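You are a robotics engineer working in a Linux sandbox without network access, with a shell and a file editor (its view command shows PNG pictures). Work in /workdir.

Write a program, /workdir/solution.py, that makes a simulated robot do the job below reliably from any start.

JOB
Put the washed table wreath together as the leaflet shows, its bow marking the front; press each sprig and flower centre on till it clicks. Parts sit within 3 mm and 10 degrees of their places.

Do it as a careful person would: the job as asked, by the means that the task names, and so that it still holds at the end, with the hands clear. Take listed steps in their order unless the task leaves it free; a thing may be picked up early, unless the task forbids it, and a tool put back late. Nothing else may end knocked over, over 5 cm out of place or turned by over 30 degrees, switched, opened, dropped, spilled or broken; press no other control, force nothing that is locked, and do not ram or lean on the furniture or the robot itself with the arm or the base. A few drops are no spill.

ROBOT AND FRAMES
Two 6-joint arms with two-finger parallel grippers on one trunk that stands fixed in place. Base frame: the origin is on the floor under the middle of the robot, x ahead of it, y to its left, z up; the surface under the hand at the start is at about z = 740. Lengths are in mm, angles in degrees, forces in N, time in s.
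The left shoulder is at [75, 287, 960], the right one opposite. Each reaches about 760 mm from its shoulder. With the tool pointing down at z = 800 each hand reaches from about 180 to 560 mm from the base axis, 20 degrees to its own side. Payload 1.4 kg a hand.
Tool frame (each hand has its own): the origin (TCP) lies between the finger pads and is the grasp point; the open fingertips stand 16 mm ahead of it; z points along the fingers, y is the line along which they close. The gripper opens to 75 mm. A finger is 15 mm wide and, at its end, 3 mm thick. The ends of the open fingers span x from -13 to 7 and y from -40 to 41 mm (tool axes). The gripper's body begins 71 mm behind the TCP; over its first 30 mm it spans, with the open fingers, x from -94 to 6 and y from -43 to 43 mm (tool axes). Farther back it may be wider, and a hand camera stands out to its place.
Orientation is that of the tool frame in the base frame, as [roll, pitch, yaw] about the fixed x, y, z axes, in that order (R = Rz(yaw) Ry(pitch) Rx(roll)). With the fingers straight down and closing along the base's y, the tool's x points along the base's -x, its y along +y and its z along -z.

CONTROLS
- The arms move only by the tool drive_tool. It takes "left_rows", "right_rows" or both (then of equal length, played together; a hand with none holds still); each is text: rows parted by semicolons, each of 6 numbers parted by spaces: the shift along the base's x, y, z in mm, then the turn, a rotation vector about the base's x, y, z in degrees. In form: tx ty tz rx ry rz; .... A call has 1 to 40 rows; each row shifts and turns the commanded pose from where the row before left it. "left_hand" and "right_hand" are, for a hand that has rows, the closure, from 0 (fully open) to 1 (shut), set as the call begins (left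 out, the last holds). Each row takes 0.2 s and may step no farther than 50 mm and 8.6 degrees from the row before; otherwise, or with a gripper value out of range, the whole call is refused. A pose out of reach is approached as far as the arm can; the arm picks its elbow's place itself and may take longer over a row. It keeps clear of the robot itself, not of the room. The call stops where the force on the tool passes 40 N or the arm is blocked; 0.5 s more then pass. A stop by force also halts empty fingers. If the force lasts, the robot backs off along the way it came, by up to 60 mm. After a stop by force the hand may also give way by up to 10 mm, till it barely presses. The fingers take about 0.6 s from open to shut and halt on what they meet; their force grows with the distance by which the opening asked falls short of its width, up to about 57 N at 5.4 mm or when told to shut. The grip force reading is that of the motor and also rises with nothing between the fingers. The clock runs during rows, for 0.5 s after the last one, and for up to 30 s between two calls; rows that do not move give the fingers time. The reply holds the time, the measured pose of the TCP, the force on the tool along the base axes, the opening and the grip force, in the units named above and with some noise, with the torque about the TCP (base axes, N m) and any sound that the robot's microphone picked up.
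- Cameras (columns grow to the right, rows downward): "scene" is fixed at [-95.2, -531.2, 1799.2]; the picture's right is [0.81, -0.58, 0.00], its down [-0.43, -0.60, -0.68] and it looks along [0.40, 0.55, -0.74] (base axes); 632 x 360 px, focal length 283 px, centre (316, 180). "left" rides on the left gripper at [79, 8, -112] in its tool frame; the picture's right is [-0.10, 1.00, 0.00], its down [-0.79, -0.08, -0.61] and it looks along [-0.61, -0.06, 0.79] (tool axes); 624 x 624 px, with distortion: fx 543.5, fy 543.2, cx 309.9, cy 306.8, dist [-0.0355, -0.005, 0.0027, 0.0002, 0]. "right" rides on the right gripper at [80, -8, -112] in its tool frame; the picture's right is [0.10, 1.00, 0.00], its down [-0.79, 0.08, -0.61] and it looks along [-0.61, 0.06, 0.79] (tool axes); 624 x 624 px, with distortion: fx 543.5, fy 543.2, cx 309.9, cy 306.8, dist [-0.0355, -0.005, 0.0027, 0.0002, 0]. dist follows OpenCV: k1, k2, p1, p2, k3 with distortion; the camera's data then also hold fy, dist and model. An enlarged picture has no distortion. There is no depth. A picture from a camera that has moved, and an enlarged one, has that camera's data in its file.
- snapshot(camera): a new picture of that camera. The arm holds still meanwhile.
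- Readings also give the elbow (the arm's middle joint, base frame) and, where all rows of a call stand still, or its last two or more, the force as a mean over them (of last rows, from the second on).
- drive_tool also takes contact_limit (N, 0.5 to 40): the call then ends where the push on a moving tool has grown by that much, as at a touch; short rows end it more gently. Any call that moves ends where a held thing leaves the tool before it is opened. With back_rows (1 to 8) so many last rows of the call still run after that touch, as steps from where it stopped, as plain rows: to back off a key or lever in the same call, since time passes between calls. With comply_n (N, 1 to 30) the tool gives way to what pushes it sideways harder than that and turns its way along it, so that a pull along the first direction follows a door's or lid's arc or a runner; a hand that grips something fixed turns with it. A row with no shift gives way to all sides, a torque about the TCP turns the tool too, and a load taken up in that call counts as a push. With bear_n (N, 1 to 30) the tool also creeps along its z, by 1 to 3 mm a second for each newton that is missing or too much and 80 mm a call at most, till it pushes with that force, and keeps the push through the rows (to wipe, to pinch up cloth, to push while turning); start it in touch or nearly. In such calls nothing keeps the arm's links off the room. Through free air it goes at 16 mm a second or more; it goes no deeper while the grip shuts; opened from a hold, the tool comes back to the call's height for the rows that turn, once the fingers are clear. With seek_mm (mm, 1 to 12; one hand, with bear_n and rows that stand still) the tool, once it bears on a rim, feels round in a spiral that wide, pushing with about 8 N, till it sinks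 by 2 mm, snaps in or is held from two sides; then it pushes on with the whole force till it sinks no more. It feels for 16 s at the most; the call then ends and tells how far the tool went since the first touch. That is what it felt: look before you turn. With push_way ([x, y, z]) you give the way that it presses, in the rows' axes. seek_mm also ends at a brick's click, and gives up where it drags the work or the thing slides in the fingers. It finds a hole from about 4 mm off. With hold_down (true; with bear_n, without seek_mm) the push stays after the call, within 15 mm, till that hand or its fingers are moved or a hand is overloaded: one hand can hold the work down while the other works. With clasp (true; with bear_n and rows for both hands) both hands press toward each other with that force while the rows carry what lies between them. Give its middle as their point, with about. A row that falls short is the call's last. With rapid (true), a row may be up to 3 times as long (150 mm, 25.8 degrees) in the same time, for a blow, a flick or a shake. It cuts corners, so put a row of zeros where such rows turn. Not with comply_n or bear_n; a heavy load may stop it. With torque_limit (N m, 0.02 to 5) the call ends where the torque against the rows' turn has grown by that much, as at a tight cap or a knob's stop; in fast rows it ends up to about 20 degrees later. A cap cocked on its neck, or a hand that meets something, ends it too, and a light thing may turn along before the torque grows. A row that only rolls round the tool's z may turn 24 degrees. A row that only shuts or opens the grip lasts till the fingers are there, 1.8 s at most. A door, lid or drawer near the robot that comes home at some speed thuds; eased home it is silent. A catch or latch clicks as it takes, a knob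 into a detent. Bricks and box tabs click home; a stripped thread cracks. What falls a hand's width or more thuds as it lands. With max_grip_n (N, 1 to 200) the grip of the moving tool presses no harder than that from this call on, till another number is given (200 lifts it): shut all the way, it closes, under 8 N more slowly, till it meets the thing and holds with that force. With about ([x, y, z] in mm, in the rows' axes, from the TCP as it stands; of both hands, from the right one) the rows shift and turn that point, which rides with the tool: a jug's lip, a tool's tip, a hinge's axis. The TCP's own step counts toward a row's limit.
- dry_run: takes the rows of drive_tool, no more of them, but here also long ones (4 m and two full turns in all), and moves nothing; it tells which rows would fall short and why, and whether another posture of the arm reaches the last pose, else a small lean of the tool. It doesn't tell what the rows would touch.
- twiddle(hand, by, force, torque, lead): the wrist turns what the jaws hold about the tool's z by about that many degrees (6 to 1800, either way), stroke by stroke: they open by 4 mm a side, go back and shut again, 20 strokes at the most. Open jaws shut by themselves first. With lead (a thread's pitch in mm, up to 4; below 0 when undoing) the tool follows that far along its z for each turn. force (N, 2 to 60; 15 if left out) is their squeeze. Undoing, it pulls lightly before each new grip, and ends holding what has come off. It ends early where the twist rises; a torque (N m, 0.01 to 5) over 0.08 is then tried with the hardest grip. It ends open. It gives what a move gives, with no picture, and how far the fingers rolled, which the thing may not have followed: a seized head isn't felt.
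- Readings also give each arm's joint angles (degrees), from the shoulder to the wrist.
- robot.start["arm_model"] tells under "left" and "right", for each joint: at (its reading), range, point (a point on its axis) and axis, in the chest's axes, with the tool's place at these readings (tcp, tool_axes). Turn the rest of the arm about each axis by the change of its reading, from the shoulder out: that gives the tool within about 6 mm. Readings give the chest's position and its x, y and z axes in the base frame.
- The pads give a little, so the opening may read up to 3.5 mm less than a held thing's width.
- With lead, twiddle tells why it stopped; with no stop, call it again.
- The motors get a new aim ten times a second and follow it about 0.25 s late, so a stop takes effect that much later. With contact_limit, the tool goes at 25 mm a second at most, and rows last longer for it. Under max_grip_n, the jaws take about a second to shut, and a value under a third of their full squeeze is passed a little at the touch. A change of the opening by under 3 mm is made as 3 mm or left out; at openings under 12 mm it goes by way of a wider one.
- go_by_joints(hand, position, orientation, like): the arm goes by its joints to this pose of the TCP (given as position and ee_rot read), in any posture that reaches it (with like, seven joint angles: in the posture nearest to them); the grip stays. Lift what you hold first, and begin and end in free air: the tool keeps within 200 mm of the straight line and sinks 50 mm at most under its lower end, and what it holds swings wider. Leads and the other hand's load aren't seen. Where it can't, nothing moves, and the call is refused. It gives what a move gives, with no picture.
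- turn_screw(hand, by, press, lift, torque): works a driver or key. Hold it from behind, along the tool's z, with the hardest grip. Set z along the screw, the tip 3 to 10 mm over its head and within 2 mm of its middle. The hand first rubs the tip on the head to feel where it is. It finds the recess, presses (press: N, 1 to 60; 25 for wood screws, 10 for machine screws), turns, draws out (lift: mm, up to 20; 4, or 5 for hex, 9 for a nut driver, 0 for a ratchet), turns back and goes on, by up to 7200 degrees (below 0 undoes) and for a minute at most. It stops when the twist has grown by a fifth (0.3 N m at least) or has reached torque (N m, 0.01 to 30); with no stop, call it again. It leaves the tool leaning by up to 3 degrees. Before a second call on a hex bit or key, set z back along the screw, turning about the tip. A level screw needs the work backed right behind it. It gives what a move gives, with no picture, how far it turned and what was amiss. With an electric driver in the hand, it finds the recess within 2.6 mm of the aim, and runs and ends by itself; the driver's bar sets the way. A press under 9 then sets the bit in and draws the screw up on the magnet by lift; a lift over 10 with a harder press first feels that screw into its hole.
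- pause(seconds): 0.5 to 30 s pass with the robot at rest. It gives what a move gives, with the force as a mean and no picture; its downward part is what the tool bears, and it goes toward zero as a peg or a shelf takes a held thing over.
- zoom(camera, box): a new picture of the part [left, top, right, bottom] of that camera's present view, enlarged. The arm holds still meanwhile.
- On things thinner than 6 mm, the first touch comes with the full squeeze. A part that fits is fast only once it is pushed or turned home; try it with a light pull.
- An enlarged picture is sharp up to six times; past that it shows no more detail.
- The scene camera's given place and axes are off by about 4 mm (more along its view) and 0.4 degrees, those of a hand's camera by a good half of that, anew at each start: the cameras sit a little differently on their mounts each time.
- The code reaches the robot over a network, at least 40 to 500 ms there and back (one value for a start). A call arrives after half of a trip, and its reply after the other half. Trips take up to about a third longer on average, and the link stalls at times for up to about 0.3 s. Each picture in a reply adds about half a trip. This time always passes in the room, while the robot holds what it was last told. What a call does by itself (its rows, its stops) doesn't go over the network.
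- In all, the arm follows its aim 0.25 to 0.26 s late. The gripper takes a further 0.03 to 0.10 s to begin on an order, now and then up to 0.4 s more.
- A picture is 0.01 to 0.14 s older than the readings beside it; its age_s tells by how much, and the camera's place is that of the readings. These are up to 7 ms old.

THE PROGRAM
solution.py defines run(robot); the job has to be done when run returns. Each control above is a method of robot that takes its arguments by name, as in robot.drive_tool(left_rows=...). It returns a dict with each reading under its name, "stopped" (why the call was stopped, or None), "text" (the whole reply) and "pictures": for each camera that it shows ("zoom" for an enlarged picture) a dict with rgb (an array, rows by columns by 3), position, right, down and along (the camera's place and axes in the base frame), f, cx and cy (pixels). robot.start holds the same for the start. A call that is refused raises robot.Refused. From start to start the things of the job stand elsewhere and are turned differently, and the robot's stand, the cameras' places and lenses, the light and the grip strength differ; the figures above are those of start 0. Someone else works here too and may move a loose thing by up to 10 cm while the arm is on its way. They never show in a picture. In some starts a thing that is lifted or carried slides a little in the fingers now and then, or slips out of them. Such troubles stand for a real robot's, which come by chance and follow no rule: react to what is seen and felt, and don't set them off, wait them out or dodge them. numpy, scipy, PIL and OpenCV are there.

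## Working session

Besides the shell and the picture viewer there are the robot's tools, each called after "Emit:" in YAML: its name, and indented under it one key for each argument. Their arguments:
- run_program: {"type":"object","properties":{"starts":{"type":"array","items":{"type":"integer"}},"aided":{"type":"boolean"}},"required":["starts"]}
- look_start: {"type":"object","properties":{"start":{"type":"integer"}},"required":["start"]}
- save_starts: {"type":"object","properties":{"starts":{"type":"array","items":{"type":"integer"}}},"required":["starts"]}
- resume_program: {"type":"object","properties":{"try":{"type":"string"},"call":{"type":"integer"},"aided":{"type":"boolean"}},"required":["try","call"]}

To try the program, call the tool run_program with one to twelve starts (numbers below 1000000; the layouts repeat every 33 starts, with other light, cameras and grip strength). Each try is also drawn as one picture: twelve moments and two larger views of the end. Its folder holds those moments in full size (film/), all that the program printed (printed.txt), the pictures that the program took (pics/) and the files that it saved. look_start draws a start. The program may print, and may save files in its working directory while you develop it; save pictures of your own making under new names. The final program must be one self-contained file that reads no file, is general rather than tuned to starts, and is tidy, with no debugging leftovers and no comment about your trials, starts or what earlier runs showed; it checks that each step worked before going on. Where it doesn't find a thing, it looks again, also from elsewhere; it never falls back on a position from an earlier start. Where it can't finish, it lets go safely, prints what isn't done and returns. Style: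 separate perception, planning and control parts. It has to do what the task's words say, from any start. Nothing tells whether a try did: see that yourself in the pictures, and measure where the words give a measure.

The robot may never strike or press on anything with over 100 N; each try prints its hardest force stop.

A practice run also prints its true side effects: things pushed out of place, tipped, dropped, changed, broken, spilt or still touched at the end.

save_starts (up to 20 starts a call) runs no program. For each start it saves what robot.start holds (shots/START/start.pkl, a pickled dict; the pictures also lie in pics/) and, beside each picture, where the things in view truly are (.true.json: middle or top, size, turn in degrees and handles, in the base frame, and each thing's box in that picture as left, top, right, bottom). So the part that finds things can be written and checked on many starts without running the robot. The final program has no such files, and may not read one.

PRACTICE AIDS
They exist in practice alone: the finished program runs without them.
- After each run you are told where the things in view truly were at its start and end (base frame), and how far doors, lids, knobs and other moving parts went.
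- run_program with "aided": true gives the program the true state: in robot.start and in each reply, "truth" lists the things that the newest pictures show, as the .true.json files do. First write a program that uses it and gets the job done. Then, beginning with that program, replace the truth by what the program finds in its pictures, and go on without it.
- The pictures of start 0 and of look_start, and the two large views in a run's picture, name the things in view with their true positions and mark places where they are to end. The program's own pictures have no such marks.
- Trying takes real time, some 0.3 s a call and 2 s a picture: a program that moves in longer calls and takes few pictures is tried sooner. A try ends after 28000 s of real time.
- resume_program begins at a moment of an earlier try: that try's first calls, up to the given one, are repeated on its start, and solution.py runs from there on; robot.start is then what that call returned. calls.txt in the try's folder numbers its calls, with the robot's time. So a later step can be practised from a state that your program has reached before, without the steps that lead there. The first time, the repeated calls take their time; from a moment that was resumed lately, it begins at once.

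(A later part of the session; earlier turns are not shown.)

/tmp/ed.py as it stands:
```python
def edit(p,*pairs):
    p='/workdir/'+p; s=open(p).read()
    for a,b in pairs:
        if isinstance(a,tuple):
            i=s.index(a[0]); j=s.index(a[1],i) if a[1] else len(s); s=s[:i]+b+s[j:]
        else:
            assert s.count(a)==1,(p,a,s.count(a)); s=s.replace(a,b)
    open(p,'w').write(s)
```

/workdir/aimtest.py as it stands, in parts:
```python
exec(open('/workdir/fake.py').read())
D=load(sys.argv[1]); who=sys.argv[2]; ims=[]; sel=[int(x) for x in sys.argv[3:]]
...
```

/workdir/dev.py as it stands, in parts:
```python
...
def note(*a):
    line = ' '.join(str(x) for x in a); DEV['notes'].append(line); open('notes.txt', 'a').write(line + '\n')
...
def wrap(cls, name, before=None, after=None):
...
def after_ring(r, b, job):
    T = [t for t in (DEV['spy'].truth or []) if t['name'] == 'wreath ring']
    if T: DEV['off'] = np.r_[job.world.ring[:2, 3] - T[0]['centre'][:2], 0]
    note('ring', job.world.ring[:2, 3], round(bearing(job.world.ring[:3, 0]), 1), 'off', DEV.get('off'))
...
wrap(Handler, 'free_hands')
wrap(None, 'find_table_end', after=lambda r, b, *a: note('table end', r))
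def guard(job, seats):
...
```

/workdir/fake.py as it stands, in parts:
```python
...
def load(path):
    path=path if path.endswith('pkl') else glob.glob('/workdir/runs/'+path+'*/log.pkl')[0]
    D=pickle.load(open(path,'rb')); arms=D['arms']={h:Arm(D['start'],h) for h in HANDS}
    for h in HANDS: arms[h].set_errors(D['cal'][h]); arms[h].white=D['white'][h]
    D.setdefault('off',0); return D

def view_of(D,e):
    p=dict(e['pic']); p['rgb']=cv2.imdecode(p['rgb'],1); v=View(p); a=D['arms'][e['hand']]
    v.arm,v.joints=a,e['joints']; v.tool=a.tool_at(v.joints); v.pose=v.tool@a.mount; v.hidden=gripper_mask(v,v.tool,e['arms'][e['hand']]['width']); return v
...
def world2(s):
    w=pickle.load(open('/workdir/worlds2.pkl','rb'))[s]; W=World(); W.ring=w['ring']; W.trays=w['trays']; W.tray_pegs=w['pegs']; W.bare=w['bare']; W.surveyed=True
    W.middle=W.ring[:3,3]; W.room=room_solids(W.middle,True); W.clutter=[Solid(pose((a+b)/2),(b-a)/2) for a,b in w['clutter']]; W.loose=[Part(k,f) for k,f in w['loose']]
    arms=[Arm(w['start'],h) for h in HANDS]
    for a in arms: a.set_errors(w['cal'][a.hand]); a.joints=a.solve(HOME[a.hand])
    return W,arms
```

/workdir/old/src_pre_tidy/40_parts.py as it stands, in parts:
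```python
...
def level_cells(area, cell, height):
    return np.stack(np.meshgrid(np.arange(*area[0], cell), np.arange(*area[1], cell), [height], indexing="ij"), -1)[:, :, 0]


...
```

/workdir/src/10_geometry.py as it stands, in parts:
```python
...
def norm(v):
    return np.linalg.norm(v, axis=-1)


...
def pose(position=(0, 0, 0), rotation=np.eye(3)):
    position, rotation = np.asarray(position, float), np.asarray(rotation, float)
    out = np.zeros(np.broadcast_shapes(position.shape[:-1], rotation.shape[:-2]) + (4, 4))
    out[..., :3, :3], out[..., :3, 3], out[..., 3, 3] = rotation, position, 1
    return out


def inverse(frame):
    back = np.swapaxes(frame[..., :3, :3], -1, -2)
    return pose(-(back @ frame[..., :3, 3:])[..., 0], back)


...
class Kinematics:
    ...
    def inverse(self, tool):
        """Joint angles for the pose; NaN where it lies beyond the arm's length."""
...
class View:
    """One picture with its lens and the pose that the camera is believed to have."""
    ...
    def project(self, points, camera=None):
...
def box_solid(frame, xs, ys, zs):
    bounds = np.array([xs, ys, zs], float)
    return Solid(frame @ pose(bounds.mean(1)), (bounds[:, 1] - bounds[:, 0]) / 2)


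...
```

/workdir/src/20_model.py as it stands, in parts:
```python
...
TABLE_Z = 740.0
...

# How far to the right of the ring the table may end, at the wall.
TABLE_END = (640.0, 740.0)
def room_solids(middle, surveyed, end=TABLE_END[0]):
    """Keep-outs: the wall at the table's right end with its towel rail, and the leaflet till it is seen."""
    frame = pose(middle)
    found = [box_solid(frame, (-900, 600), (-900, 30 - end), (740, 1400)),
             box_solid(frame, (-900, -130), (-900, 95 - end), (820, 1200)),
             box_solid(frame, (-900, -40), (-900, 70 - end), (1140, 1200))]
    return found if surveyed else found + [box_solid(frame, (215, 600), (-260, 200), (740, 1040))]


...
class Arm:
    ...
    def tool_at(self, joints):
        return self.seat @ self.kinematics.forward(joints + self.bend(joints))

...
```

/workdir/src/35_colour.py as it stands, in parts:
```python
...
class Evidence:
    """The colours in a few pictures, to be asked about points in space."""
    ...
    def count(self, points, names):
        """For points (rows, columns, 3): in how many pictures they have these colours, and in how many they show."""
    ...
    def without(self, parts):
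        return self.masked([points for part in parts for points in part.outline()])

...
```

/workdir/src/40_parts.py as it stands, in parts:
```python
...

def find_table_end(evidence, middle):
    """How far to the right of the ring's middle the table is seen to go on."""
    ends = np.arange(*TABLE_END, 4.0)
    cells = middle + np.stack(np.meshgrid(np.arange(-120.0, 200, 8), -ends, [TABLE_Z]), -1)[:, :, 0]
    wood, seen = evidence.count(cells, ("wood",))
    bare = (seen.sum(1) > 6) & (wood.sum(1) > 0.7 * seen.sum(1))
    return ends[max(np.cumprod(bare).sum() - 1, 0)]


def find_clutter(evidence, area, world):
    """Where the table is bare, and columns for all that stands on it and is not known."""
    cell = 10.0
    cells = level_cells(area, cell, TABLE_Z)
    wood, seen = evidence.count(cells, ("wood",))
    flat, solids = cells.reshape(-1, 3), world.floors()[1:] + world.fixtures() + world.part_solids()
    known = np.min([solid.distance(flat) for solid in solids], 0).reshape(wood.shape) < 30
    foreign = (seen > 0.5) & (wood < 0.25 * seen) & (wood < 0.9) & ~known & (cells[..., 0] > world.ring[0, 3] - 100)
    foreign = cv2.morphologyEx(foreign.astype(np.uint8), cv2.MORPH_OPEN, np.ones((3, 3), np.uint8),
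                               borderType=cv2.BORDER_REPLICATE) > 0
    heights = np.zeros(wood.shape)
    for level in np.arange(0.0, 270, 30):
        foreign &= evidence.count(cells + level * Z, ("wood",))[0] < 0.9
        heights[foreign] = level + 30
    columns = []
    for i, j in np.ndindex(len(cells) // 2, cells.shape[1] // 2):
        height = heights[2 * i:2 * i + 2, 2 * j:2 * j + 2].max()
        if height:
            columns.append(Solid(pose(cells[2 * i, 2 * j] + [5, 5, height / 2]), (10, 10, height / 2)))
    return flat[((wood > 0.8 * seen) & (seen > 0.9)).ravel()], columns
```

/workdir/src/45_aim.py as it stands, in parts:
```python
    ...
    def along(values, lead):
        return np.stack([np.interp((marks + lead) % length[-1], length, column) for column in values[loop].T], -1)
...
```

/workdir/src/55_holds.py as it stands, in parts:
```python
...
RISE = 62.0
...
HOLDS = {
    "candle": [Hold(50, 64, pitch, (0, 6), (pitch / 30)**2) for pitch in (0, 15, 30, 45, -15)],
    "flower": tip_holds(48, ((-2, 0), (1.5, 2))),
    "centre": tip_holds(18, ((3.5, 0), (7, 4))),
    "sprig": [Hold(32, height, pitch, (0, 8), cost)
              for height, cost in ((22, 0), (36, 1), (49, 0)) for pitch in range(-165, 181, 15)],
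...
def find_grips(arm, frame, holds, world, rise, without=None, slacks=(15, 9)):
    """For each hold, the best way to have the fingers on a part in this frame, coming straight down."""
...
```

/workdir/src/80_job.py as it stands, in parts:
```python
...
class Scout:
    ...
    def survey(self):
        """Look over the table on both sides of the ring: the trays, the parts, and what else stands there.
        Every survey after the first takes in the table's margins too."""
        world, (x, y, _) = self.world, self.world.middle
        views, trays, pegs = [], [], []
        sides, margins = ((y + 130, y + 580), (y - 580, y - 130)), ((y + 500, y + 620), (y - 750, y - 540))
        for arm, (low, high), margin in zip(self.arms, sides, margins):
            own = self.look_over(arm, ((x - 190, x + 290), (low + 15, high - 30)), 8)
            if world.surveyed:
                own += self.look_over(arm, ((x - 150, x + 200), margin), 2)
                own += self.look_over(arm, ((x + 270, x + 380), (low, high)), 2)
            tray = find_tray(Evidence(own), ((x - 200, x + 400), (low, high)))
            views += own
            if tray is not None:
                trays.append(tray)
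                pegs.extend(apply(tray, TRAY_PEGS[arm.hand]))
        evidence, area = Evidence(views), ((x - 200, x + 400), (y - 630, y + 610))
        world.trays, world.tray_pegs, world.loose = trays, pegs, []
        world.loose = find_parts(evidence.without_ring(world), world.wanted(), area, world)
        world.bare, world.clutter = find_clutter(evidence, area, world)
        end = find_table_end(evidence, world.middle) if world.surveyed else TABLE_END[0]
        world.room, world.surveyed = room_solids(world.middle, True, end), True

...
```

```bash
cd /workdir && python3 /tmp/sumr.py 027 | cut -c1-190 | head -190; grep -h "table end" runs/027*/notes.txt | tr '\n' ' '
```

```text
== 027_start131
132 t311 berry [400.3 498.5 758.7] ly l h49p90a8 c4 o41 ['h22p-120a8', 'h49p15a8'] l c3 
    inhand 171 0.55 True [-0.9 -0.9 6.5] tilt 1 -> [-0.3 -0.9 0.4] tilt 1 [1.2 1.3 5.9] 1.9
238 t535 berry [780. 414. 755.6] ly l h5p142a12 c15 o28.0 [] l c10 STAGE
    set_down 256 [349.3 -14.1 755.5] [0.7 -0.7 0.]
304 t692 leaf [536.5 454.8 772.] up l h49p15a8 c0 o47 [] l c3 
    look False [10.3 7.2 -11.5] [-0.2 1.5 1.4] tilt 90
568 t1262 purple [625.2 -164.3 758.1] up r h3p30a16 c3 o63 [] r c4 STAGE
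    set_down 583 [360.8 204.3 740.] [0. 0. 1.]
583 t1302 purple [360.8 204.3 744.] up l h3p20a16 c3 o63 [] l c5 
    engage 610 True [ n9 2.7]f1 [-2.1 0.1 16.1]f-0 [-0.5 0.0 11.7]f1 [-0.7 0.3 0.3]f1
614 t1372 centre [423.1 -365.3 747.8] up r h4p10a16 c0 o33 [] r c9 
    pick 625 False w 74.6 False
625 t1393 centre [497.6 -345.9 747.9] up r h4p10a16 c0 o33 [] r c9 
    aim 642 True (4, 0) (3, 0.37) dseat [0.1 0.5]
701 t1540 centre [541.1 -337.9 748.4] up r h5p30a16 c2 o33 [] r c12 
    aim 717 True (4, 1) (3, 0.4) dseat [-0.7 -0.2]
740 t1620 centre [422.8 -364.6 747.7] up r h6p45a16 c4 o33 [] r c16 
    XX 744 close_look Moved a flower centre is no longer where it was seen
   REFIND 754 [0. 0.] 0.0
   survey 805 {'centre': 1} trays 2 room 244
== 027_start26
248 t597 berry [377.3 484.9 760.3] ly l h22p120a8 c11 o41 ['h49p45a8'] r c5 
    pick 254 False w 75.0 False
254 t613 berry [380. 488.5 760.] ly l h49p105a8 c2 o47 ['h22p-150a8', 'h49p45a8'] l c5 
    ! call 309 ['press_home', 'press', 'bear_down'] {'heard': 'snap', 'stopped in row 6 (left hand)': 'the arm was blocked (hand on something outside); the commanded pose is
409 t963 leaf [485.7 479.5 760.1] ly l h22p135a8 c1 o47 ['h49p45a8'] r c5 
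    ! call 457 ['press_home', 'press', 'bear_down'] {'heard': 'snap', 'stopped in row 6 (left hand)': 'the arm was blocked (hand on something outside); the commanded pose is
585 t1364 purple [604.8 -176.6 757.9] up r h3p20a16 c3 o63 [] r c4 STAGE
    set_down 599 [387.5 -156.6 744.] [0. 0. 1.]
599 t1402 purple [387.5 -156.6 748.] up l h3p30a16 c4 o63 [] l c6 
    engage 634 True [ n15 .9]f1 [-1.1 2.0 18.3]f-0 [-2.4 1.5 10.7]f-0 [-3.3 1.6 0.3]f1
674 t1565 centre [553.9 -380. 747.5] up r h5p20a16 c1 o33 [] r c11 
    engage 706 True [ n15 8 9.4]f2 [-1.5 1.5 11.4]f1 [-1.1 1.0 1.2]f0 [-1.0 1.1 0.9]f1
759 t1745 centre [491.4 -350.3 746.9] up r h6p38a16 c3 o33 [] r c15 
    engage 795 True [ n19 1]f1 [-0.7 -1.8 9.1]f-0 [-1.2 -0.5 5.1]f-1 [-1.1 -0.2 0.3]f1
== 027_start31
241 t546 berry [653.2 524.3 756.3] ly l h36p-37a13L30 c6 o62.0 [] l c7 STAGE
    set_down 257 [511.7 -101.2 755.5] [-0.7 0.7 0.]
257 t596 berry [490.1 -79.7 755.5] ly r h22p-90a8 c1 o47 ['h49p45a8'] l c5 
    look False [9.2 5.5 0.5] [3.1 1.5 1.] tilt 90
264 t612 berry [499.3 -74.1 756.] ly r h22p-75a8 c2 o47 ['h49p45a8'] l c5 
    ! call 309 ['press_home', 'press', 'bear_down'] {'heard': 'snap', 'stopped in row 7 (left hand)': 'the arm was blocked (hand on something outside); the commanded pose is
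423 t935 leaf [514.8 411.3 760.4] ly l h22p-75a8 c0 o47 ['h49p45a8'] r c5 
    ! call 471 ['press_home', 'press', 'bear_down'] {'heard': 'snap', 'stopped in row 7 (left hand)': 'the arm was blocked (hand on something outside); the commanded pose is
550 t1227 pink [640.2 -280.7 758.4] up r h3p30a16 c3 o63 [] r c4 STAGE
    set_down 564 [400.1 -49.7 740.] [0. 0. 1.]
626 t1400 centre [504.7 -401.4 747.6] up r h5p30a16 c1 o33 [] r c13 
    ! call 660 ['press_home', 'press', 'bear_down'] {'heard': 'snap', 'stopped in row 7 (right hand)': 'the arm was blocked (hand on something outside); the commanded pose i
663 t1474 centre [678.7 -397.1 748.8] up r h6p45a16 c3 o33 [] r c15 
    XX 699 plan_errand Stuck no way found to bring a flower centre to its place
   survey 748 {'centre': 1} trays 2 room 269
748 t1664 centre [442. -459.4 747.4] up r h4p0a16 c0 o33 [] r c1 STAGE
    set_down 762 [425.9 -163.7 744.] [0. 0. 1.]
762 t1700 centre [425.9 -163.7 752.] up l h6p38a16 c2 o33 [] l c13 
    ! call 801 ['press_home', 'press', 'bear_down'] {'stopped in row 7 (left hand)': 'the arm was blocked (hand on something outside); the commanded pose is now the measured
    press 804 False True l p35 c17 [16.2]f2 [7.7]f1 [2.5]f1 [1.1]f2 [2.3]f1! [2.2]f0
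== 027_start32
180 t411 berry [399.9 497.7 759.6] ly l h49p90a8 c1 o47 ['h22p-120a8', 'h49p15a8'] l c3 
    inhand 219 0.49 True [0.3 -0.7 6.7] tilt 2 -> [-0.9 -0.4 0.6] tilt 2 [1.8 -0.1 5.8] 1.8
239 t543 berry [780.2 415.7 756.] ly l h5p135a12L-15 c17 o25.0 [] l c11 STAGE
    set_down 258 [418.2 -158.5 759.5] [-0. -1. 0.]
307 t717 leaf [536.9 456.2 772.1] up l h49p15a8 c0 o47 [] l c3 
    look False [9.2 5.7 -12.5] [-0.2 1.5 0.5] tilt 90
449 t1017 leaf [546. 461.9 759.5] ly l h22p-75a8 c6 o47 ['h49p45a8'] r c5 
    engage 491 True [ n13 .3 12.1]f0 [1.5 -0.5 14.2]f0 [0.5 0.8 8.0]f1 [0.0 0.8 1.3]f2
582 t1312 purple [623.2 -164.5 757.7] up r h3p30a16 c3 o63 [] r c5 STAGE
    set_down 597 [406.7 -143.9 744.] [0. 0. 1.]
597 t1349 purple [406.7 -143.9 748.] up l h3p30a16 c4 o63 [] l c6 
    engage 634 False  n18  18.0]f0 [2.8 0.5 17.3]f1 [0.5 0.6 17.5]f0 [5.2 -0.2 15.0]f1
    engage 656 False  n13 7.4]f0 [0.3 -1.3 13.0]f2 [1.9 -0.9 16.1]f0 [3.7 -0.1 12.9]f1
    engage 677 True [ n12 13.0]f0 [-0.9 1.9 17.2]f0 [-1.4 1.1 10.6]f1 [-2.1 0.8 1.9]f2
681 t1530 centre [421.1 -365.8 747.8] up r h4p10a16 c0 o33 [] r c9 
    aim 697 True (4, 0) (3, 0.39) dseat [0.1 0.9]
794 t1758 centre [539.9 -338.7 747.3] up r h6p45a16 c4 o33 [] r c16 
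    engage 824 True [ n12 .5 7.4]f4 [-1.8 0.5 10.9]f-0 [0.1 0.6 3.6]f1 [0.4 0.6 0.9]f2
== 027_start57
243 t582 berry [726.9 226.4 757.2] ly l h36p137a13L15 c6 o53.0 [] l c5 STAGE
    set_down 261 [342.5 -175.1 755.5] [0.7 -0.7 0.]
348 t830 leaf [550.9 317.3 759.8] ly l h22p-75a8 c1 o47 ['h49p15a8'] r c3 
    engage 386 True [ n10 11.7]f2 [0.8 -1.8 14.1]f1 [1.0 -2.3 7.5]f-0 [1.0 -2.1 0.3]f3
454 t1059 leaf [594.5 365.4 760.2] ly l h22p120a8 c9 o41 ['h49p45a8'] r c6 
    ! call 501 ['press_home', 'press', 'bear_down'] {'heard': 'snap', 'stopped in row 7 (right hand)': 'the arm was blocked (hand on something outside); the commanded pose i
637 t1478 centre [451.9 -498.5 748.5] up r h4p10a16 c0 o33 [] r c9 
    aim 651 True (4, 1) (2, 0.33) dseat [0.3 0.1]
== 027_start58
449 t1056 leaf [481.4 325.8 759.8] ly l h22p-90a8 c2 o47 ['h49p45a8'] r c6 
    ! call 496 ['press_home', 'press', 'bear_down'] {'heard': 'snap', 'stopped in row 7 (right hand)': 'the arm was blocked (hand on something outside); the commanded pose i
523 t1226 purple [523.5 -364.8 758.3] up r h-0p20a16 c1 o63 [] r c3 
    engage 557 False  n17 .0]f0 [1.9 -0.8 15.6]f2 [-2.3 0.6 17.7]f1 [-1.7 1.2 12.5]f-1
625 t1476 centre [385.2 -397.1 751.8] up r h4p10a16 c1 o33 [] r c9 
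    aim 641 True (4, 1) (3, 0.38) dseat [-0.7 0.9]
699 t1632 centre [664. -399.3 748.7] up r h6p38a16 c2 o33 [] r c13 
    ! call 734 ['press_home', 'press', 'bear_down'] {'heard': 'snap', 'stopped in row 7 (right hand)': 'the arm was blocked (hand on something outside); the commanded pose i
== 027_start59
94 t245 berry [586.6 363. 759.2] ly l h22p120a8 c2 o47 ['h49p15a8'] r c3 
    engage 134 True [ n9 11.7]f0 [-0.3 -1.2 15.1]f1 [0.4 -0.7 6.8]f-1 [0.2 0.2 0.3]f4
199 t474 berry [591.1 434.8 759.] ly l h22p-75a8 c8 o41 ['h49p30a8'] r c3 
    engage 238 True [ n10 .0]f-0 [-0.6 -2.2 14.0]f-1 [0.8 -1.9 7.1]f0 [1.0 -1.6 1.1]f1
254 t593 berry [377.5 486.3 758.9] ly l h49p105a8 c6 o41 ['h22p-150a8', 'h49p30a8'] l c5 
    engage 309 False  n16 f2 [-3.3 -1.7 14.4]f2 [-2.3 -1.8 13.1]f-1 [-1.9 -0.2 11.7]f1
    XX 310 run_errand NoWay a berry sprig can't be fitted as it is held
    set_down 315 [461.2 194.8 740.] [0. 0. 1.]
352 t832 leaf [435.5 424.7 759.9] ly l h22p135a8 c0 o47 ['h49p15a8'] r c3 
    press 400 False True r p18 c13 [14.7]f1 [7.5]f-0 [1.6]f0 [0.9]f3 [-4.1]f18 [5.8]f0
    press 411 False True r p18 c12 [14.1]f-0 [6.1]f1 [1.7]f0 [1.0]f6 [-3.8]f19 [2.5]f-0
646 t1474 purple [604.6 -176.7 758.6] up r h3p20a16 c3 o63 [] r c4 STAGE
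    set_down 660 [387.2 -156.8 744.] [0. 0. 1.]
759 t1730 centre [643. -366.9 747.8] up r h5p30a16 c1 o33 [] r c11 
    aim 775 True (4, 1) (3, 0.44) dseat [0.2 1.]
798 t1804 centre [491. -350.1 747.8] up r h6p38a16 c4 o33 [] r c15 
    engage 831 True [ n16 .5]f1 [-2.4 -1.6 9.8]f0 [-1.0 -1.2 4.2]f0 [-1.3 -1.7 -0.1]f0
== 027_start61
250 t623 berry [361.1 352.1 758.7] ly l h49p75a8 c14 o41 ['h22p-120a8', 'h49p15a8'] l c3 
    inhand 289 0.58 True [-2.8 2. 6.7] tilt 3 -> [0.9 0.1 1.7] tilt 3 [-3.9 1.4 6.1] 2.8
616 t1474 centre [412.6 -398.2 748.4] up r h4p0a16 c0 o33 [] r c9 
    aim 631 True (4, 3) (2, 0.31) dseat [-0.6 -0.5]
== 027_start62
313 t722 leaf [356.6 322.2 775.1] up l h49p15a8 c0 o47 [] l c3 
    aim 326 True (2, 2) (1, 0.75) dseat [0.4 -0.1]
578 t1304 pink [496.4 -414.8 758.] up r h-1p10a16 c0 o63 [] r c4 
    inhand 594 0.58 True [6.7 -2.6 0.3] tilt 2 -> [5.6 -2.3 -1.6] tilt 2 [1.4 -0.4 1.7] 0.3
    engage 607 False  n12 3]f0 [1.5 1.9 13.8]f1 [-2.8 -0.6 16.6]f-1 [-1.8 -0.3 13.8]f1
624 t1412 centre [328.5 -517.7 747.1] up r h4p0a16 c0 o33 [] r c9 
    aim 638 True (4, 3) (2, 0.33) dseat [0.2 0.1]
== 027_start64
243 t532 berry [653.2 524.5 756.2] ly l h36p-37a13L30 c6 o62.0 [] l c7 STAGE
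    set_down 259 [512.3 -102.1 755.5] [-0.7 0.7 0.]
259 t582 berry [490.8 -80.6 755.5] ly r h22p-90a8 c1 o47 ['h49p45a8'] l c5 
    look False [4.2 4.8 0.7] [1.8 0.6 1.2] tilt 90
266 t598 berry [495. -75.7 756.2] ly r h22p-75a8 c1 o47 ['h49p45a8'] l c5 
    ! call 312 ['press_home', 'press', 'bear_down'] {'heard': 'snap', 'stopped in row 7 (left hand)': 'the arm was blocked (hand on something outside); the commanded pose is
432 t926 leaf [514.9 410.9 760.9] ly l h22p-75a8 c0 o47 ['h49p45a8'] r c5 
    ! call 477 ['press_home', 'press', 'bear_down'] {'heard': 'snap', 'stopped in row 7 (left hand)': 'the arm was blocked (hand on something outside); the commanded pose is
507 t1096 purple [562.2 -277.5 758.] up r h-0p30a16 c1 o63 [] r c6 
    engage 538 True [ n14 ]f1 [-1.7 -1.1 17.8]f-1 [-1.1 -0.8 11.0]f0 [-1.1 0.0 -0.1]f2
567 t1230 pink [640.6 -280.6 758.3] up r h3p30a16 c3 o63 [] r c4 STAGE
    set_down 581 [400.8 -50.6 740.] [0. 0. 1.]
606 t1325 centre [562.5 -427.2 747.2] up r h5p20a16 c1 o33 [] r c10 
    ! winding 617 left 2 [13. 13. 13. 13. 13. 66.]
    aim 618 True (4, 3) (1, 0.36) dseat [0.7 0.]
639 t1387 centre [504.5 -401.5 747.3] up r h5p30a16 c1 o33 [] r c13 
    engage 667 True [ n11 5]f-0 [-1.1 -1.7 10.5]f-1 [0.1 -0.9 5.9]f-0 [0.4 -1.1 1.8]f2
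    ! call 679 ['press_home', 'press', 'bear_down'] {'heard': 'snap', 'stopped in row 7 (right hand)': 'the arm was blocked (hand on something outside); the commanded pose i
682 t1468 centre [679. -397. 748.2] up r h6p45a16 c3 o33 [] r c15 
    XX 719 plan_errand Stuck no way found to bring a flower centre to its place
   survey 766 {'centre': 1} trays 2 room 272
766 t1653 centre [441.4 -459.6 747.4] up r h4p0a16 c0 o33 [] r c1 STAGE
    set_down 780 [425.3 -164. 744.] [0. 0. 1.]
780 t1688 centre [425.3 -164. 752.] up l h6p38a16 c2 o33 [] l c13 
    ! call 814 ['press_home', 'press', 'bear_down'] {'heard': 'snap', 'stopped in row 7 (left hand)': 'the arm was blocked (hand on something outside); the commanded pose is
== 027_start65
135 t312 berry [456.2 391.5 772.8] up l h49p15a8 c0 o47 [] l c3 
    XX 141 close_look Moved a berry sprig is no longer where it was seen
   REFIND 150 [0. 0.] 0.0
   survey 201 {'berry': 3, 'leaf': 4, 'purple': 2, 'pink': 2, 'centre': 4} trays 2 room 231
300 t699 berry [780.4 413.1 756.3] ly l h5p142a12 c12 o28.0 [] l c10 STAGE
    set_down 320 [356.9 -25.6 755.5] [0.7 -0.7 0.]
369 t866 leaf [632.7 387.8 775.4] up l h49p30a8 c0 o47 [] l c3 
    XX 375 close_look Moved a leaf sprig is no longer where it was seen
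   REFIND 384 [0. 0.] 0.0
   survey 435 {'leaf': 4, 'purple': 2, 'pink': 2, 'centre': 4} trays 2 room 240
588 t1357 leaf [545.8 459.3 759.7] ly l h22p-75a8 c6 o41 ['h49p45a8'] r c6 
    engage 627 True [ n11 14.0]f0 [-0.8 -1.9 15.2]f0 [-0.4 0.7 6.4]f-0 [0.2 1.2 1.3]f2
717 t1636 purple [623.7 -165.2 757.7] up r h4p38a16 c4 o63 [] r c5 STAGE
    set_down 732 [358.5 242.9 740.] [0. 0. 1.]
759 t1736 centre [421.8 -366. 747.2] up r h4p10a16 c0 o33 [] r c9 
    aim 776 True (4, 0) (3, 0.44) dseat [-0. 0.5]
798 t1810 centre [590. -357.9 747.] up r h5p30a16 c1 o33 [] r c11 
    aim 814 True (4, 3) (3, 0.42) dseat [-0.1 -0.2]
837 t1890 centre [496.8 -346.6 747.1] up r h5p30a16 c1 o33 [] r c12 
    aim 853 True (4, 1) (3, 0.43) dseat [-0. -0.]
873 t1962 centre [540.2 -339.1 747.5] up r h6p45a16 c4 o33 [] r c16 
    engage 903 True [ n12 5]f-0 [-2.6 -0.9 8.7]f-1 [-1.1 -0.3 2.5]f0 [-1.0 -0.5 1.6]f3
== 027_start98
243 t598 berry [781.2 415.9 756.2] ly l h5p142a12 c13 o28.0 [] l c10 STAGE
    look False [7.8 5.4 0.1] [9.2 10. 0.3] tilt 90
249 t620 berry [788.9 421.3 756.3] ly l h5p135a12L-15 c17 o25.0 [] l c11 STAGE
    look False [-3.1 -9.2 -1.1] [6.1 0.8 -0.7] tilt 90
255 t640 leaf [632.3 388.7 775.3] up l h49p-60a8 c6 o47 [] l c12 STAGE
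    set_down 271 [371.3 -69.1 755.5] [0. 1. 0.]
    XX 271 plan_errand Stuck no way found to bring a berry sprig to its place
   survey 322 {'berry': 1, 'leaf': 4, 'purple': 2, 'pink': 2, 'centre': 4} trays 2 room 208
322 t817 berry [781.2 414.4 757.] ly l h5p135a12 c10 o28.0 [] l c10 STAGE
    set_down 341 [406.7 -158.2 759.5] [-0. -1. 0.]
489 t1243 leaf [392.7 437.1 759.8] ly l h22p-105a8 c2 o47 ['h49p45a8'] r c5 
    engage 533 False  n15 0]f-0 [0.6 3.1 11.6]f1 [-0.9 -2.0 14.2]f2 [-0.3 -1.1 10.2]f2
    engage 550 True [ n10 13.3]f0 [-0.7 -0.7 14.1]f0 [0.4 -1.3 7.1]f1 [0.2 -1.3 0.3]f2
691 t1724 purple [623.1 -165.5 758.1] up r h3p30a16 c3 o63 [] r c5 STAGE
    set_down 705 [407.3 -143.7 744.] [0. 0. 1.]
table end 656.0 table end 728.0 table end 728.0 table end 656.0 table end 656.0 table end 656.0 
```

```bash
cd /workdir && cat > /tmp/s2.py <<'E'
exec(open('/workdir/fake.py').read())
def edge(ev,middle,out,lo,hi,along):
    ends=np.arange(lo,hi,4.); side=np.cross(Z,out)
    cells=middle+ends[:,None,None]*out+along[None,:,None]*side+TABLE_Z*Z
    wood,seen=ev.count(cells,('wood',)); sh=wood.sum(1)/(seen.sum(1)+.01); bare=(seen.sum(1)>6)&(sh>.7); k=max(np.cumprod(bare).sum()-1,0)
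    return int(ends[k]),('unseen' if seen.sum(1)[min(k+1,len(ends)-1)]<=6 else round(float(sh[k:k+5].min()),1))
rows=[]
for d in sorted(glob.glob('/workdir/runs/02[2-7]_*/log.pkl'))[int(sys.argv[1])::2]:
    D=load(d); sv=[e for e in D['views'] if e['who']=='survey' and e['hand']=='right']; c=sv[0]['ring'][:3,3]
    T=[t for e in D['views'] for t in (e['truth'] or []) if t['name']=='tea towel']; R=[t for e in D['views'][:30] for t in (e['truth'] or []) if t['name']=='wreath ring'][0]
    ev=Evidence([view_of(D,e) for e in sv]); s=int(d.split('start')[1].split('/')[0])
    tw=T and (np.array(T[0]['centre'])-R['centre'])[:2].round().astype(int).tolist()
    print(s%33,s,'front',*edge(ev,c,-X,130,280,np.arange(150,560,8.)),'end',*edge(ev,c,-Y,600,780,np.arange(-120,200,8.)),'towel',tw,flush=True)
E
(OMP_NUM_THREADS=1 python3 /tmp/s2.py 0 > /tmp/o0 2>&1 & OMP_NUM_THREADS=1 python3 /tmp/s2.py 1 > /tmp/o1 2>&1; wait); cat /tmp/o0 /tmp/o1 | sort -n
```

```text
0 99 front 170 0.2 end 608 unseen towel []
1 100 front 166 0.3 end 640 0.0 towel [-361, -579]
2 101 front 130 0.5 end 640 unseen towel [-412, -619]
3 102 front 182 0.3 end 636 unseen towel [-372, -649]
3 69 front 182 0.2 end 636 unseen towel []
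4 103 front 130 0.4 end 704 0.0 towel []
5 104 front 130 0.5 end 652 unseen towel [-394, -657]
6 105 front 130 0.4 end 688 0.7 towel [-425, -663]
7 106 front 130 0.5 end 672 0.0 towel [-380, -615]
8 107 front 134 0.5 end 696 0.0 towel []
8 140 front 134 0.4 end 696 0.0 towel [-327, -634]
9 108 front 150 0.4 end 688 0.0 towel [-344, -626]
10 109 front 130 0.4 end 644 0.5 towel [-409, -641]
11 110 front 130 0.3 end 712 0.0 towel [-402, -654]
12 12 front 130 0.4 end 680 0.1 towel []
12 144 front 130 0.5 end 680 0.0 towel []
13 13 front 130 0.5 end 636 unseen towel [-403, -649]
13 145 front 130 0.4 end 712 0.0 towel []
14 14 front 174 0.5 end 600 unseen towel [-369, -629]
14 146 front 174 0.4 end 688 0.0 towel [-369, -629]
15 147 front 130 0.5 end 640 unseen towel []
15 48 front 130 0.5 end 652 unseen towel [-403, -664]
16 148 front 178 0.4 end 720 0.0 towel [-376, -659]
16 49 front 178 0.1 end 716 0.0 towel [-376, -659]
17 149 front 130 0.4 end 676 0.0 towel [-386, -613]
17 50 front 130 0.4 end 600 unseen towel []
18 150 front 154 0.4 end 628 unseen towel [-341, -639]
18 51 front 154 0.6 end 700 0.0 towel [-341, -639]
19 151 front 130 0.5 end 684 0.0 towel [-383, -620]
19 52 front 130 0.5 end 680 0.0 towel []
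20 152 front 162 0.4 end 692 0.0 towel []
20 53 front 166 0.5 end 608 unseen towel []
21 153 front 174 0.4 end 616 unseen towel [-372, -657]
21 54 front 174 0.2 end 648 unseen towel [-372, -657]
22 154 front 154 0.2 end 712 0.0 towel [-350, -648]
22 55 front 150 0.3 end 712 0.0 towel []
24 57 front 190 0.2 end 700 0.0 towel [-382, -640]
25 58 front 130 0.5 end 716 0.0 towel []
26 26 front 130 0.4 end 624 0.0 towel [-388, -566]
26 59 front 130 0.5 end 616 0.4 towel [-388, -566]
28 61 front 130 0.4 end 672 0.0 towel []
29 62 front 182 0.5 end 648 0.0 towel []
31 31 front 130 0.5 end 724 0.0 towel [-381, -663]
31 64 front 130 0.5 end 728 0.0 towel []
32 131 front 186 0.0 end 660 0.0 towel []
32 32 front 190 0.3 end 664 0.0 towel [-384, -600]
32 65 front 186 0.1 end 664 0.0 towel [-384, -600]
32 98 front 230 0.7 end 660 0.1 towel [-384, -600]
```

```bash
cd /workdir && python3 - <<'E'
exec(open('/tmp/ed.py').read())
edit('src/20_model.py',
 (('# How far to the right of the ring the table may end','    return found if surveyed'),'''# How far in front of the ring's middle, and how far to its right, the table's corner at the wall may be.
NEAREST_CORNER, FARTHEST_CORNER = (160.0, 640.0), (230.0, 740.0)


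def room_solids(middle, surveyed, corner=NEAREST_CORNER):
    """Keep-outs: the wall at the table's right end with its towel and rail, and the leaflet till it is seen."""
    frame, (front, end) = pose(middle), corner
    found = [box_solid(frame, (-900, 600), (-900, 30 - end), (740, 1400)),
             box_solid(frame, (-900, 30 - front), (-900, 95 - end), (820, 1200)),
             box_solid(frame, (-900, 130 - front), (-900, 70 - end), (1140, 1200))]
'''))
edit('src/40_parts.py',(('def find_table_end(','def find_clutter('),'''def find_table_corner(evidence, middle):
    """How far the table is seen to go on in front of the ring's middle, and to its right."""
    def extent(outward, least, most, beside):
        steps = np.arange(least, most, 4.0)
        wood, seen = evidence.count(middle + TABLE_Z * Z + steps[:, None, None] * outward + beside, ("wood",))
        bare = (seen.sum(1) > 4) & (wood.sum(1) > 0.8 * seen.sum(1))
        return steps[max(np.cumprod(bare).sum() - 1, 0)]
    strips = np.arange(-610.0, -450, 8)[:, None] * Y, np.arange(-120.0, 200, 8)[:, None] * X
    return tuple(map(extent, (-X, -Y), NEAREST_CORNER, FARTHEST_CORNER, strips))


'''))
edit('src/80_job.py',('''        end = find_table_end(evidence, world.middle) if world.surveyed else TABLE_END[0]
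        world.room, world.surveyed = room_solids(world.middle, True, end), True''','''        corner = find_table_corner(evidence.without(world.loose), world.middle) if world.surveyed else NEAREST_CORNER
        world.room, world.surveyed = room_solids(world.middle, True, corner), True'''),
('((x - 150, x + 200), margin), 2)','((x - 220, x + 200), margin), 3)'))
edit('dev.py',("wrap(None, 'find_table_end', after=lambda r, b, *a: note('table end', r))","wrap(None, 'find_table_corner', after=lambda r, b, *a: note('survey 999 corner', *r))"))
E
cat > /tmp/s3.py <<'E'
exec(open('/workdir/fake.py').read())
for d in sorted(glob.glob('/workdir/runs/02[2-7]_*/log.pkl'))[int(sys.argv[1])::2]:
    D=load(d); sv=[e for e in D['views'] if e['who']=='survey' and e['hand']=='right']; c=sv[0]['ring'][:3,3]
    T=[t for e in D['views'] for t in (e['truth'] or []) if t['name']=='tea towel']
    if not T: continue
    ev=Evidence([view_of(D,e) for e in sv]); s=int(d.split('start')[1].split('/')[0])
    tw=(np.array(T[0]['centre'])-c-D['off']*-1)[:2]; f,e=find_table_corner(ev,c)
    print(f"{s}: {f:.0f} {e:.0f} margin x {30-f-(tw[0]+215):.0f} y {95-e-(tw[1]+15):.0f};",end=' ',flush=True)
E
(OMP_NUM_THREADS=1 python3 /tmp/s3.py 0 > /tmp/o0 2>&1 & OMP_NUM_THREADS=1 python3 /tmp/s3.py 1 > /tmp/o1 2>&1; wait); cat /tmp/o0 /tmp/o1; echo
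cat > /tmp/f7.py <<'E'
exec(open('/workdir/fake.py').read())
import json
W,arms=world2(26); f='/workdir/runs/025_start26/pics/729_right'; q=json.load(open(f+'.json')); q['rgb']=cv2.imread(f+'.png')[...,::-1].copy(); v=View(q); a=arms[1]; v.pose=a.tool_at(a.kinematics.inverse(v.stated@inverse(a.stated_mount)))@a.mount
c=level_cells(((300,500),(-600,-400)),1.,754.).reshape(-1,3); print('centre at',c[norm(v.project(c)-np.array([274,44])*624/440).argmin()],W.middle)
for s,corner in ((31,(184,724)),(26,(188,640))):
    W,arms=world2(s); W.loose=[]; W.clutter=[]; W.room=room_solids(W.middle,True,corner); x,y,_=W.middle
    print(s,'rows: rel x; cols: distance from the edge 150..70')
    for rx in (-150,-130,-110,-90,-70,-30):
        print('  ',rx,[ (lambda g: round(g[0].cost) if g else None)(find_grips(arms[1],pose([x+rx,y-corner[1]+d,740]),HOLDS['centre'],W,RISE)) for d in range(150,69,-10)])
E
python3 /tmp/f7.py
```

```text
14: 172 640 margin x 12 y 69; 49: 176 712 margin x 15 y 27; 51: 160 700 margin x -4 y 19; 100: 164 640 margin x 12 y 19; 102: 184 640 margin x 3 y 89; 104: 196 656 margin x 13 y 81; 106: 184 672 margin x 11 y 23; 108: 160 684 margin x -1 y 22; 110: 200 712 margin x 17 y 22; 140: 160 696 margin x -18 y 18; 149: 192 672 margin x 9 y 21; 151: 180 680 margin x 18 y 20; 153: 172 640 margin x 15 y 97; 31: 184 724 margin x 12 y 19; 57: 184 696 margin x 13 y 24; 59: 196 640 margin x 7 y 6; 65: 188 660 margin x 11 y 20; 13: 228 640 margin x -10 y 89; 48: 208 656 margin x 10 y 88; 54: 172 652 margin x 15 y 85; 101: 216 644 margin x 11 y 55; 105: 224 652 margin x 16 y 91; 109: 212 640 margin x 12 y 81; 146: 180 688 margin x 4 y 21; 148: 176 720 margin x 15 y 19; 150: 160 640 margin x -4 y 79; 154: 160 708 margin x 5 y 20; 26: 196 640 margin x 7 y 6; 32: 188 664 margin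 x 11 y 16; 98: 228 660 margin x -29 y 20; 
centre at [ 368. -500.  754.] [491.7  35.4   0. ]
31 rows: rel x; cols: distance from the edge 150..70
   -150 [0, 4, 5, 6, 10, None, None, None, None]
   -130 [0, 0, 1, 6, 10, None, None, None, None]
   -110 [0, 0, 0, 0, 7, 10, 17, None, None]
   -90 [0, 0, 0, 0, 1, 6, 7, 10, 14]
   -70 [0, 0, 0, 0, 1, 2, 3, 4, 5]
   -30 [0, 0, 0, 0, 1, 2, 3, 4, 5]
26 rows: rel x; cols: distance from the edge 150..70
   -150 [0, 2, 5, 7, 11, None, None, None, None]
   -130 [0, 0, 0, 5, 11, None, None, None, None]
   -110 [0, 0, 0, 1, 4, 8, 15, None, None]
   -90 [0, 0, 0, 0, 1, 6, 7, 8, 8]
   -70 [0, 0, 0, 0, 0, 1, 3, 4, 5]
   -30 [0, 0, 0, 0, 0, 0, 3, 4, 5]
```

```bash
cd /workdir && cat mk.sh && wc -l src/*.py && awk 'length>120{print FILENAME": "FNR}' src/*.py | head && sh mk.sh final && python3 -m py_compile solution.py && wc solution.py && grep -n "note(\|dev\|pickle\|open(" solution.py | head
```

```text
#!/bin/sh
cd /workdir
if [ "$1" = final ]; then cat src/*.py > solution.py; else cat src/*.py dev.py $1 > solution.py; fi
python3 -c "import ast;ast.parse(open('solution.py').read())"
    17 src/00_head.py
   282 src/10_geometry.py
   371 src/20_model.py
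   198 src/30_ring.py
   100 src/35_colour.py
   299 src/40_parts.py
   167 src/45_aim.py
   234 src/50_routes.py
   406 src/55_holds.py
   193 src/70_control.py
   450 src/80_job.py
  2717 total
  2717  16758 136994 solution.py
```

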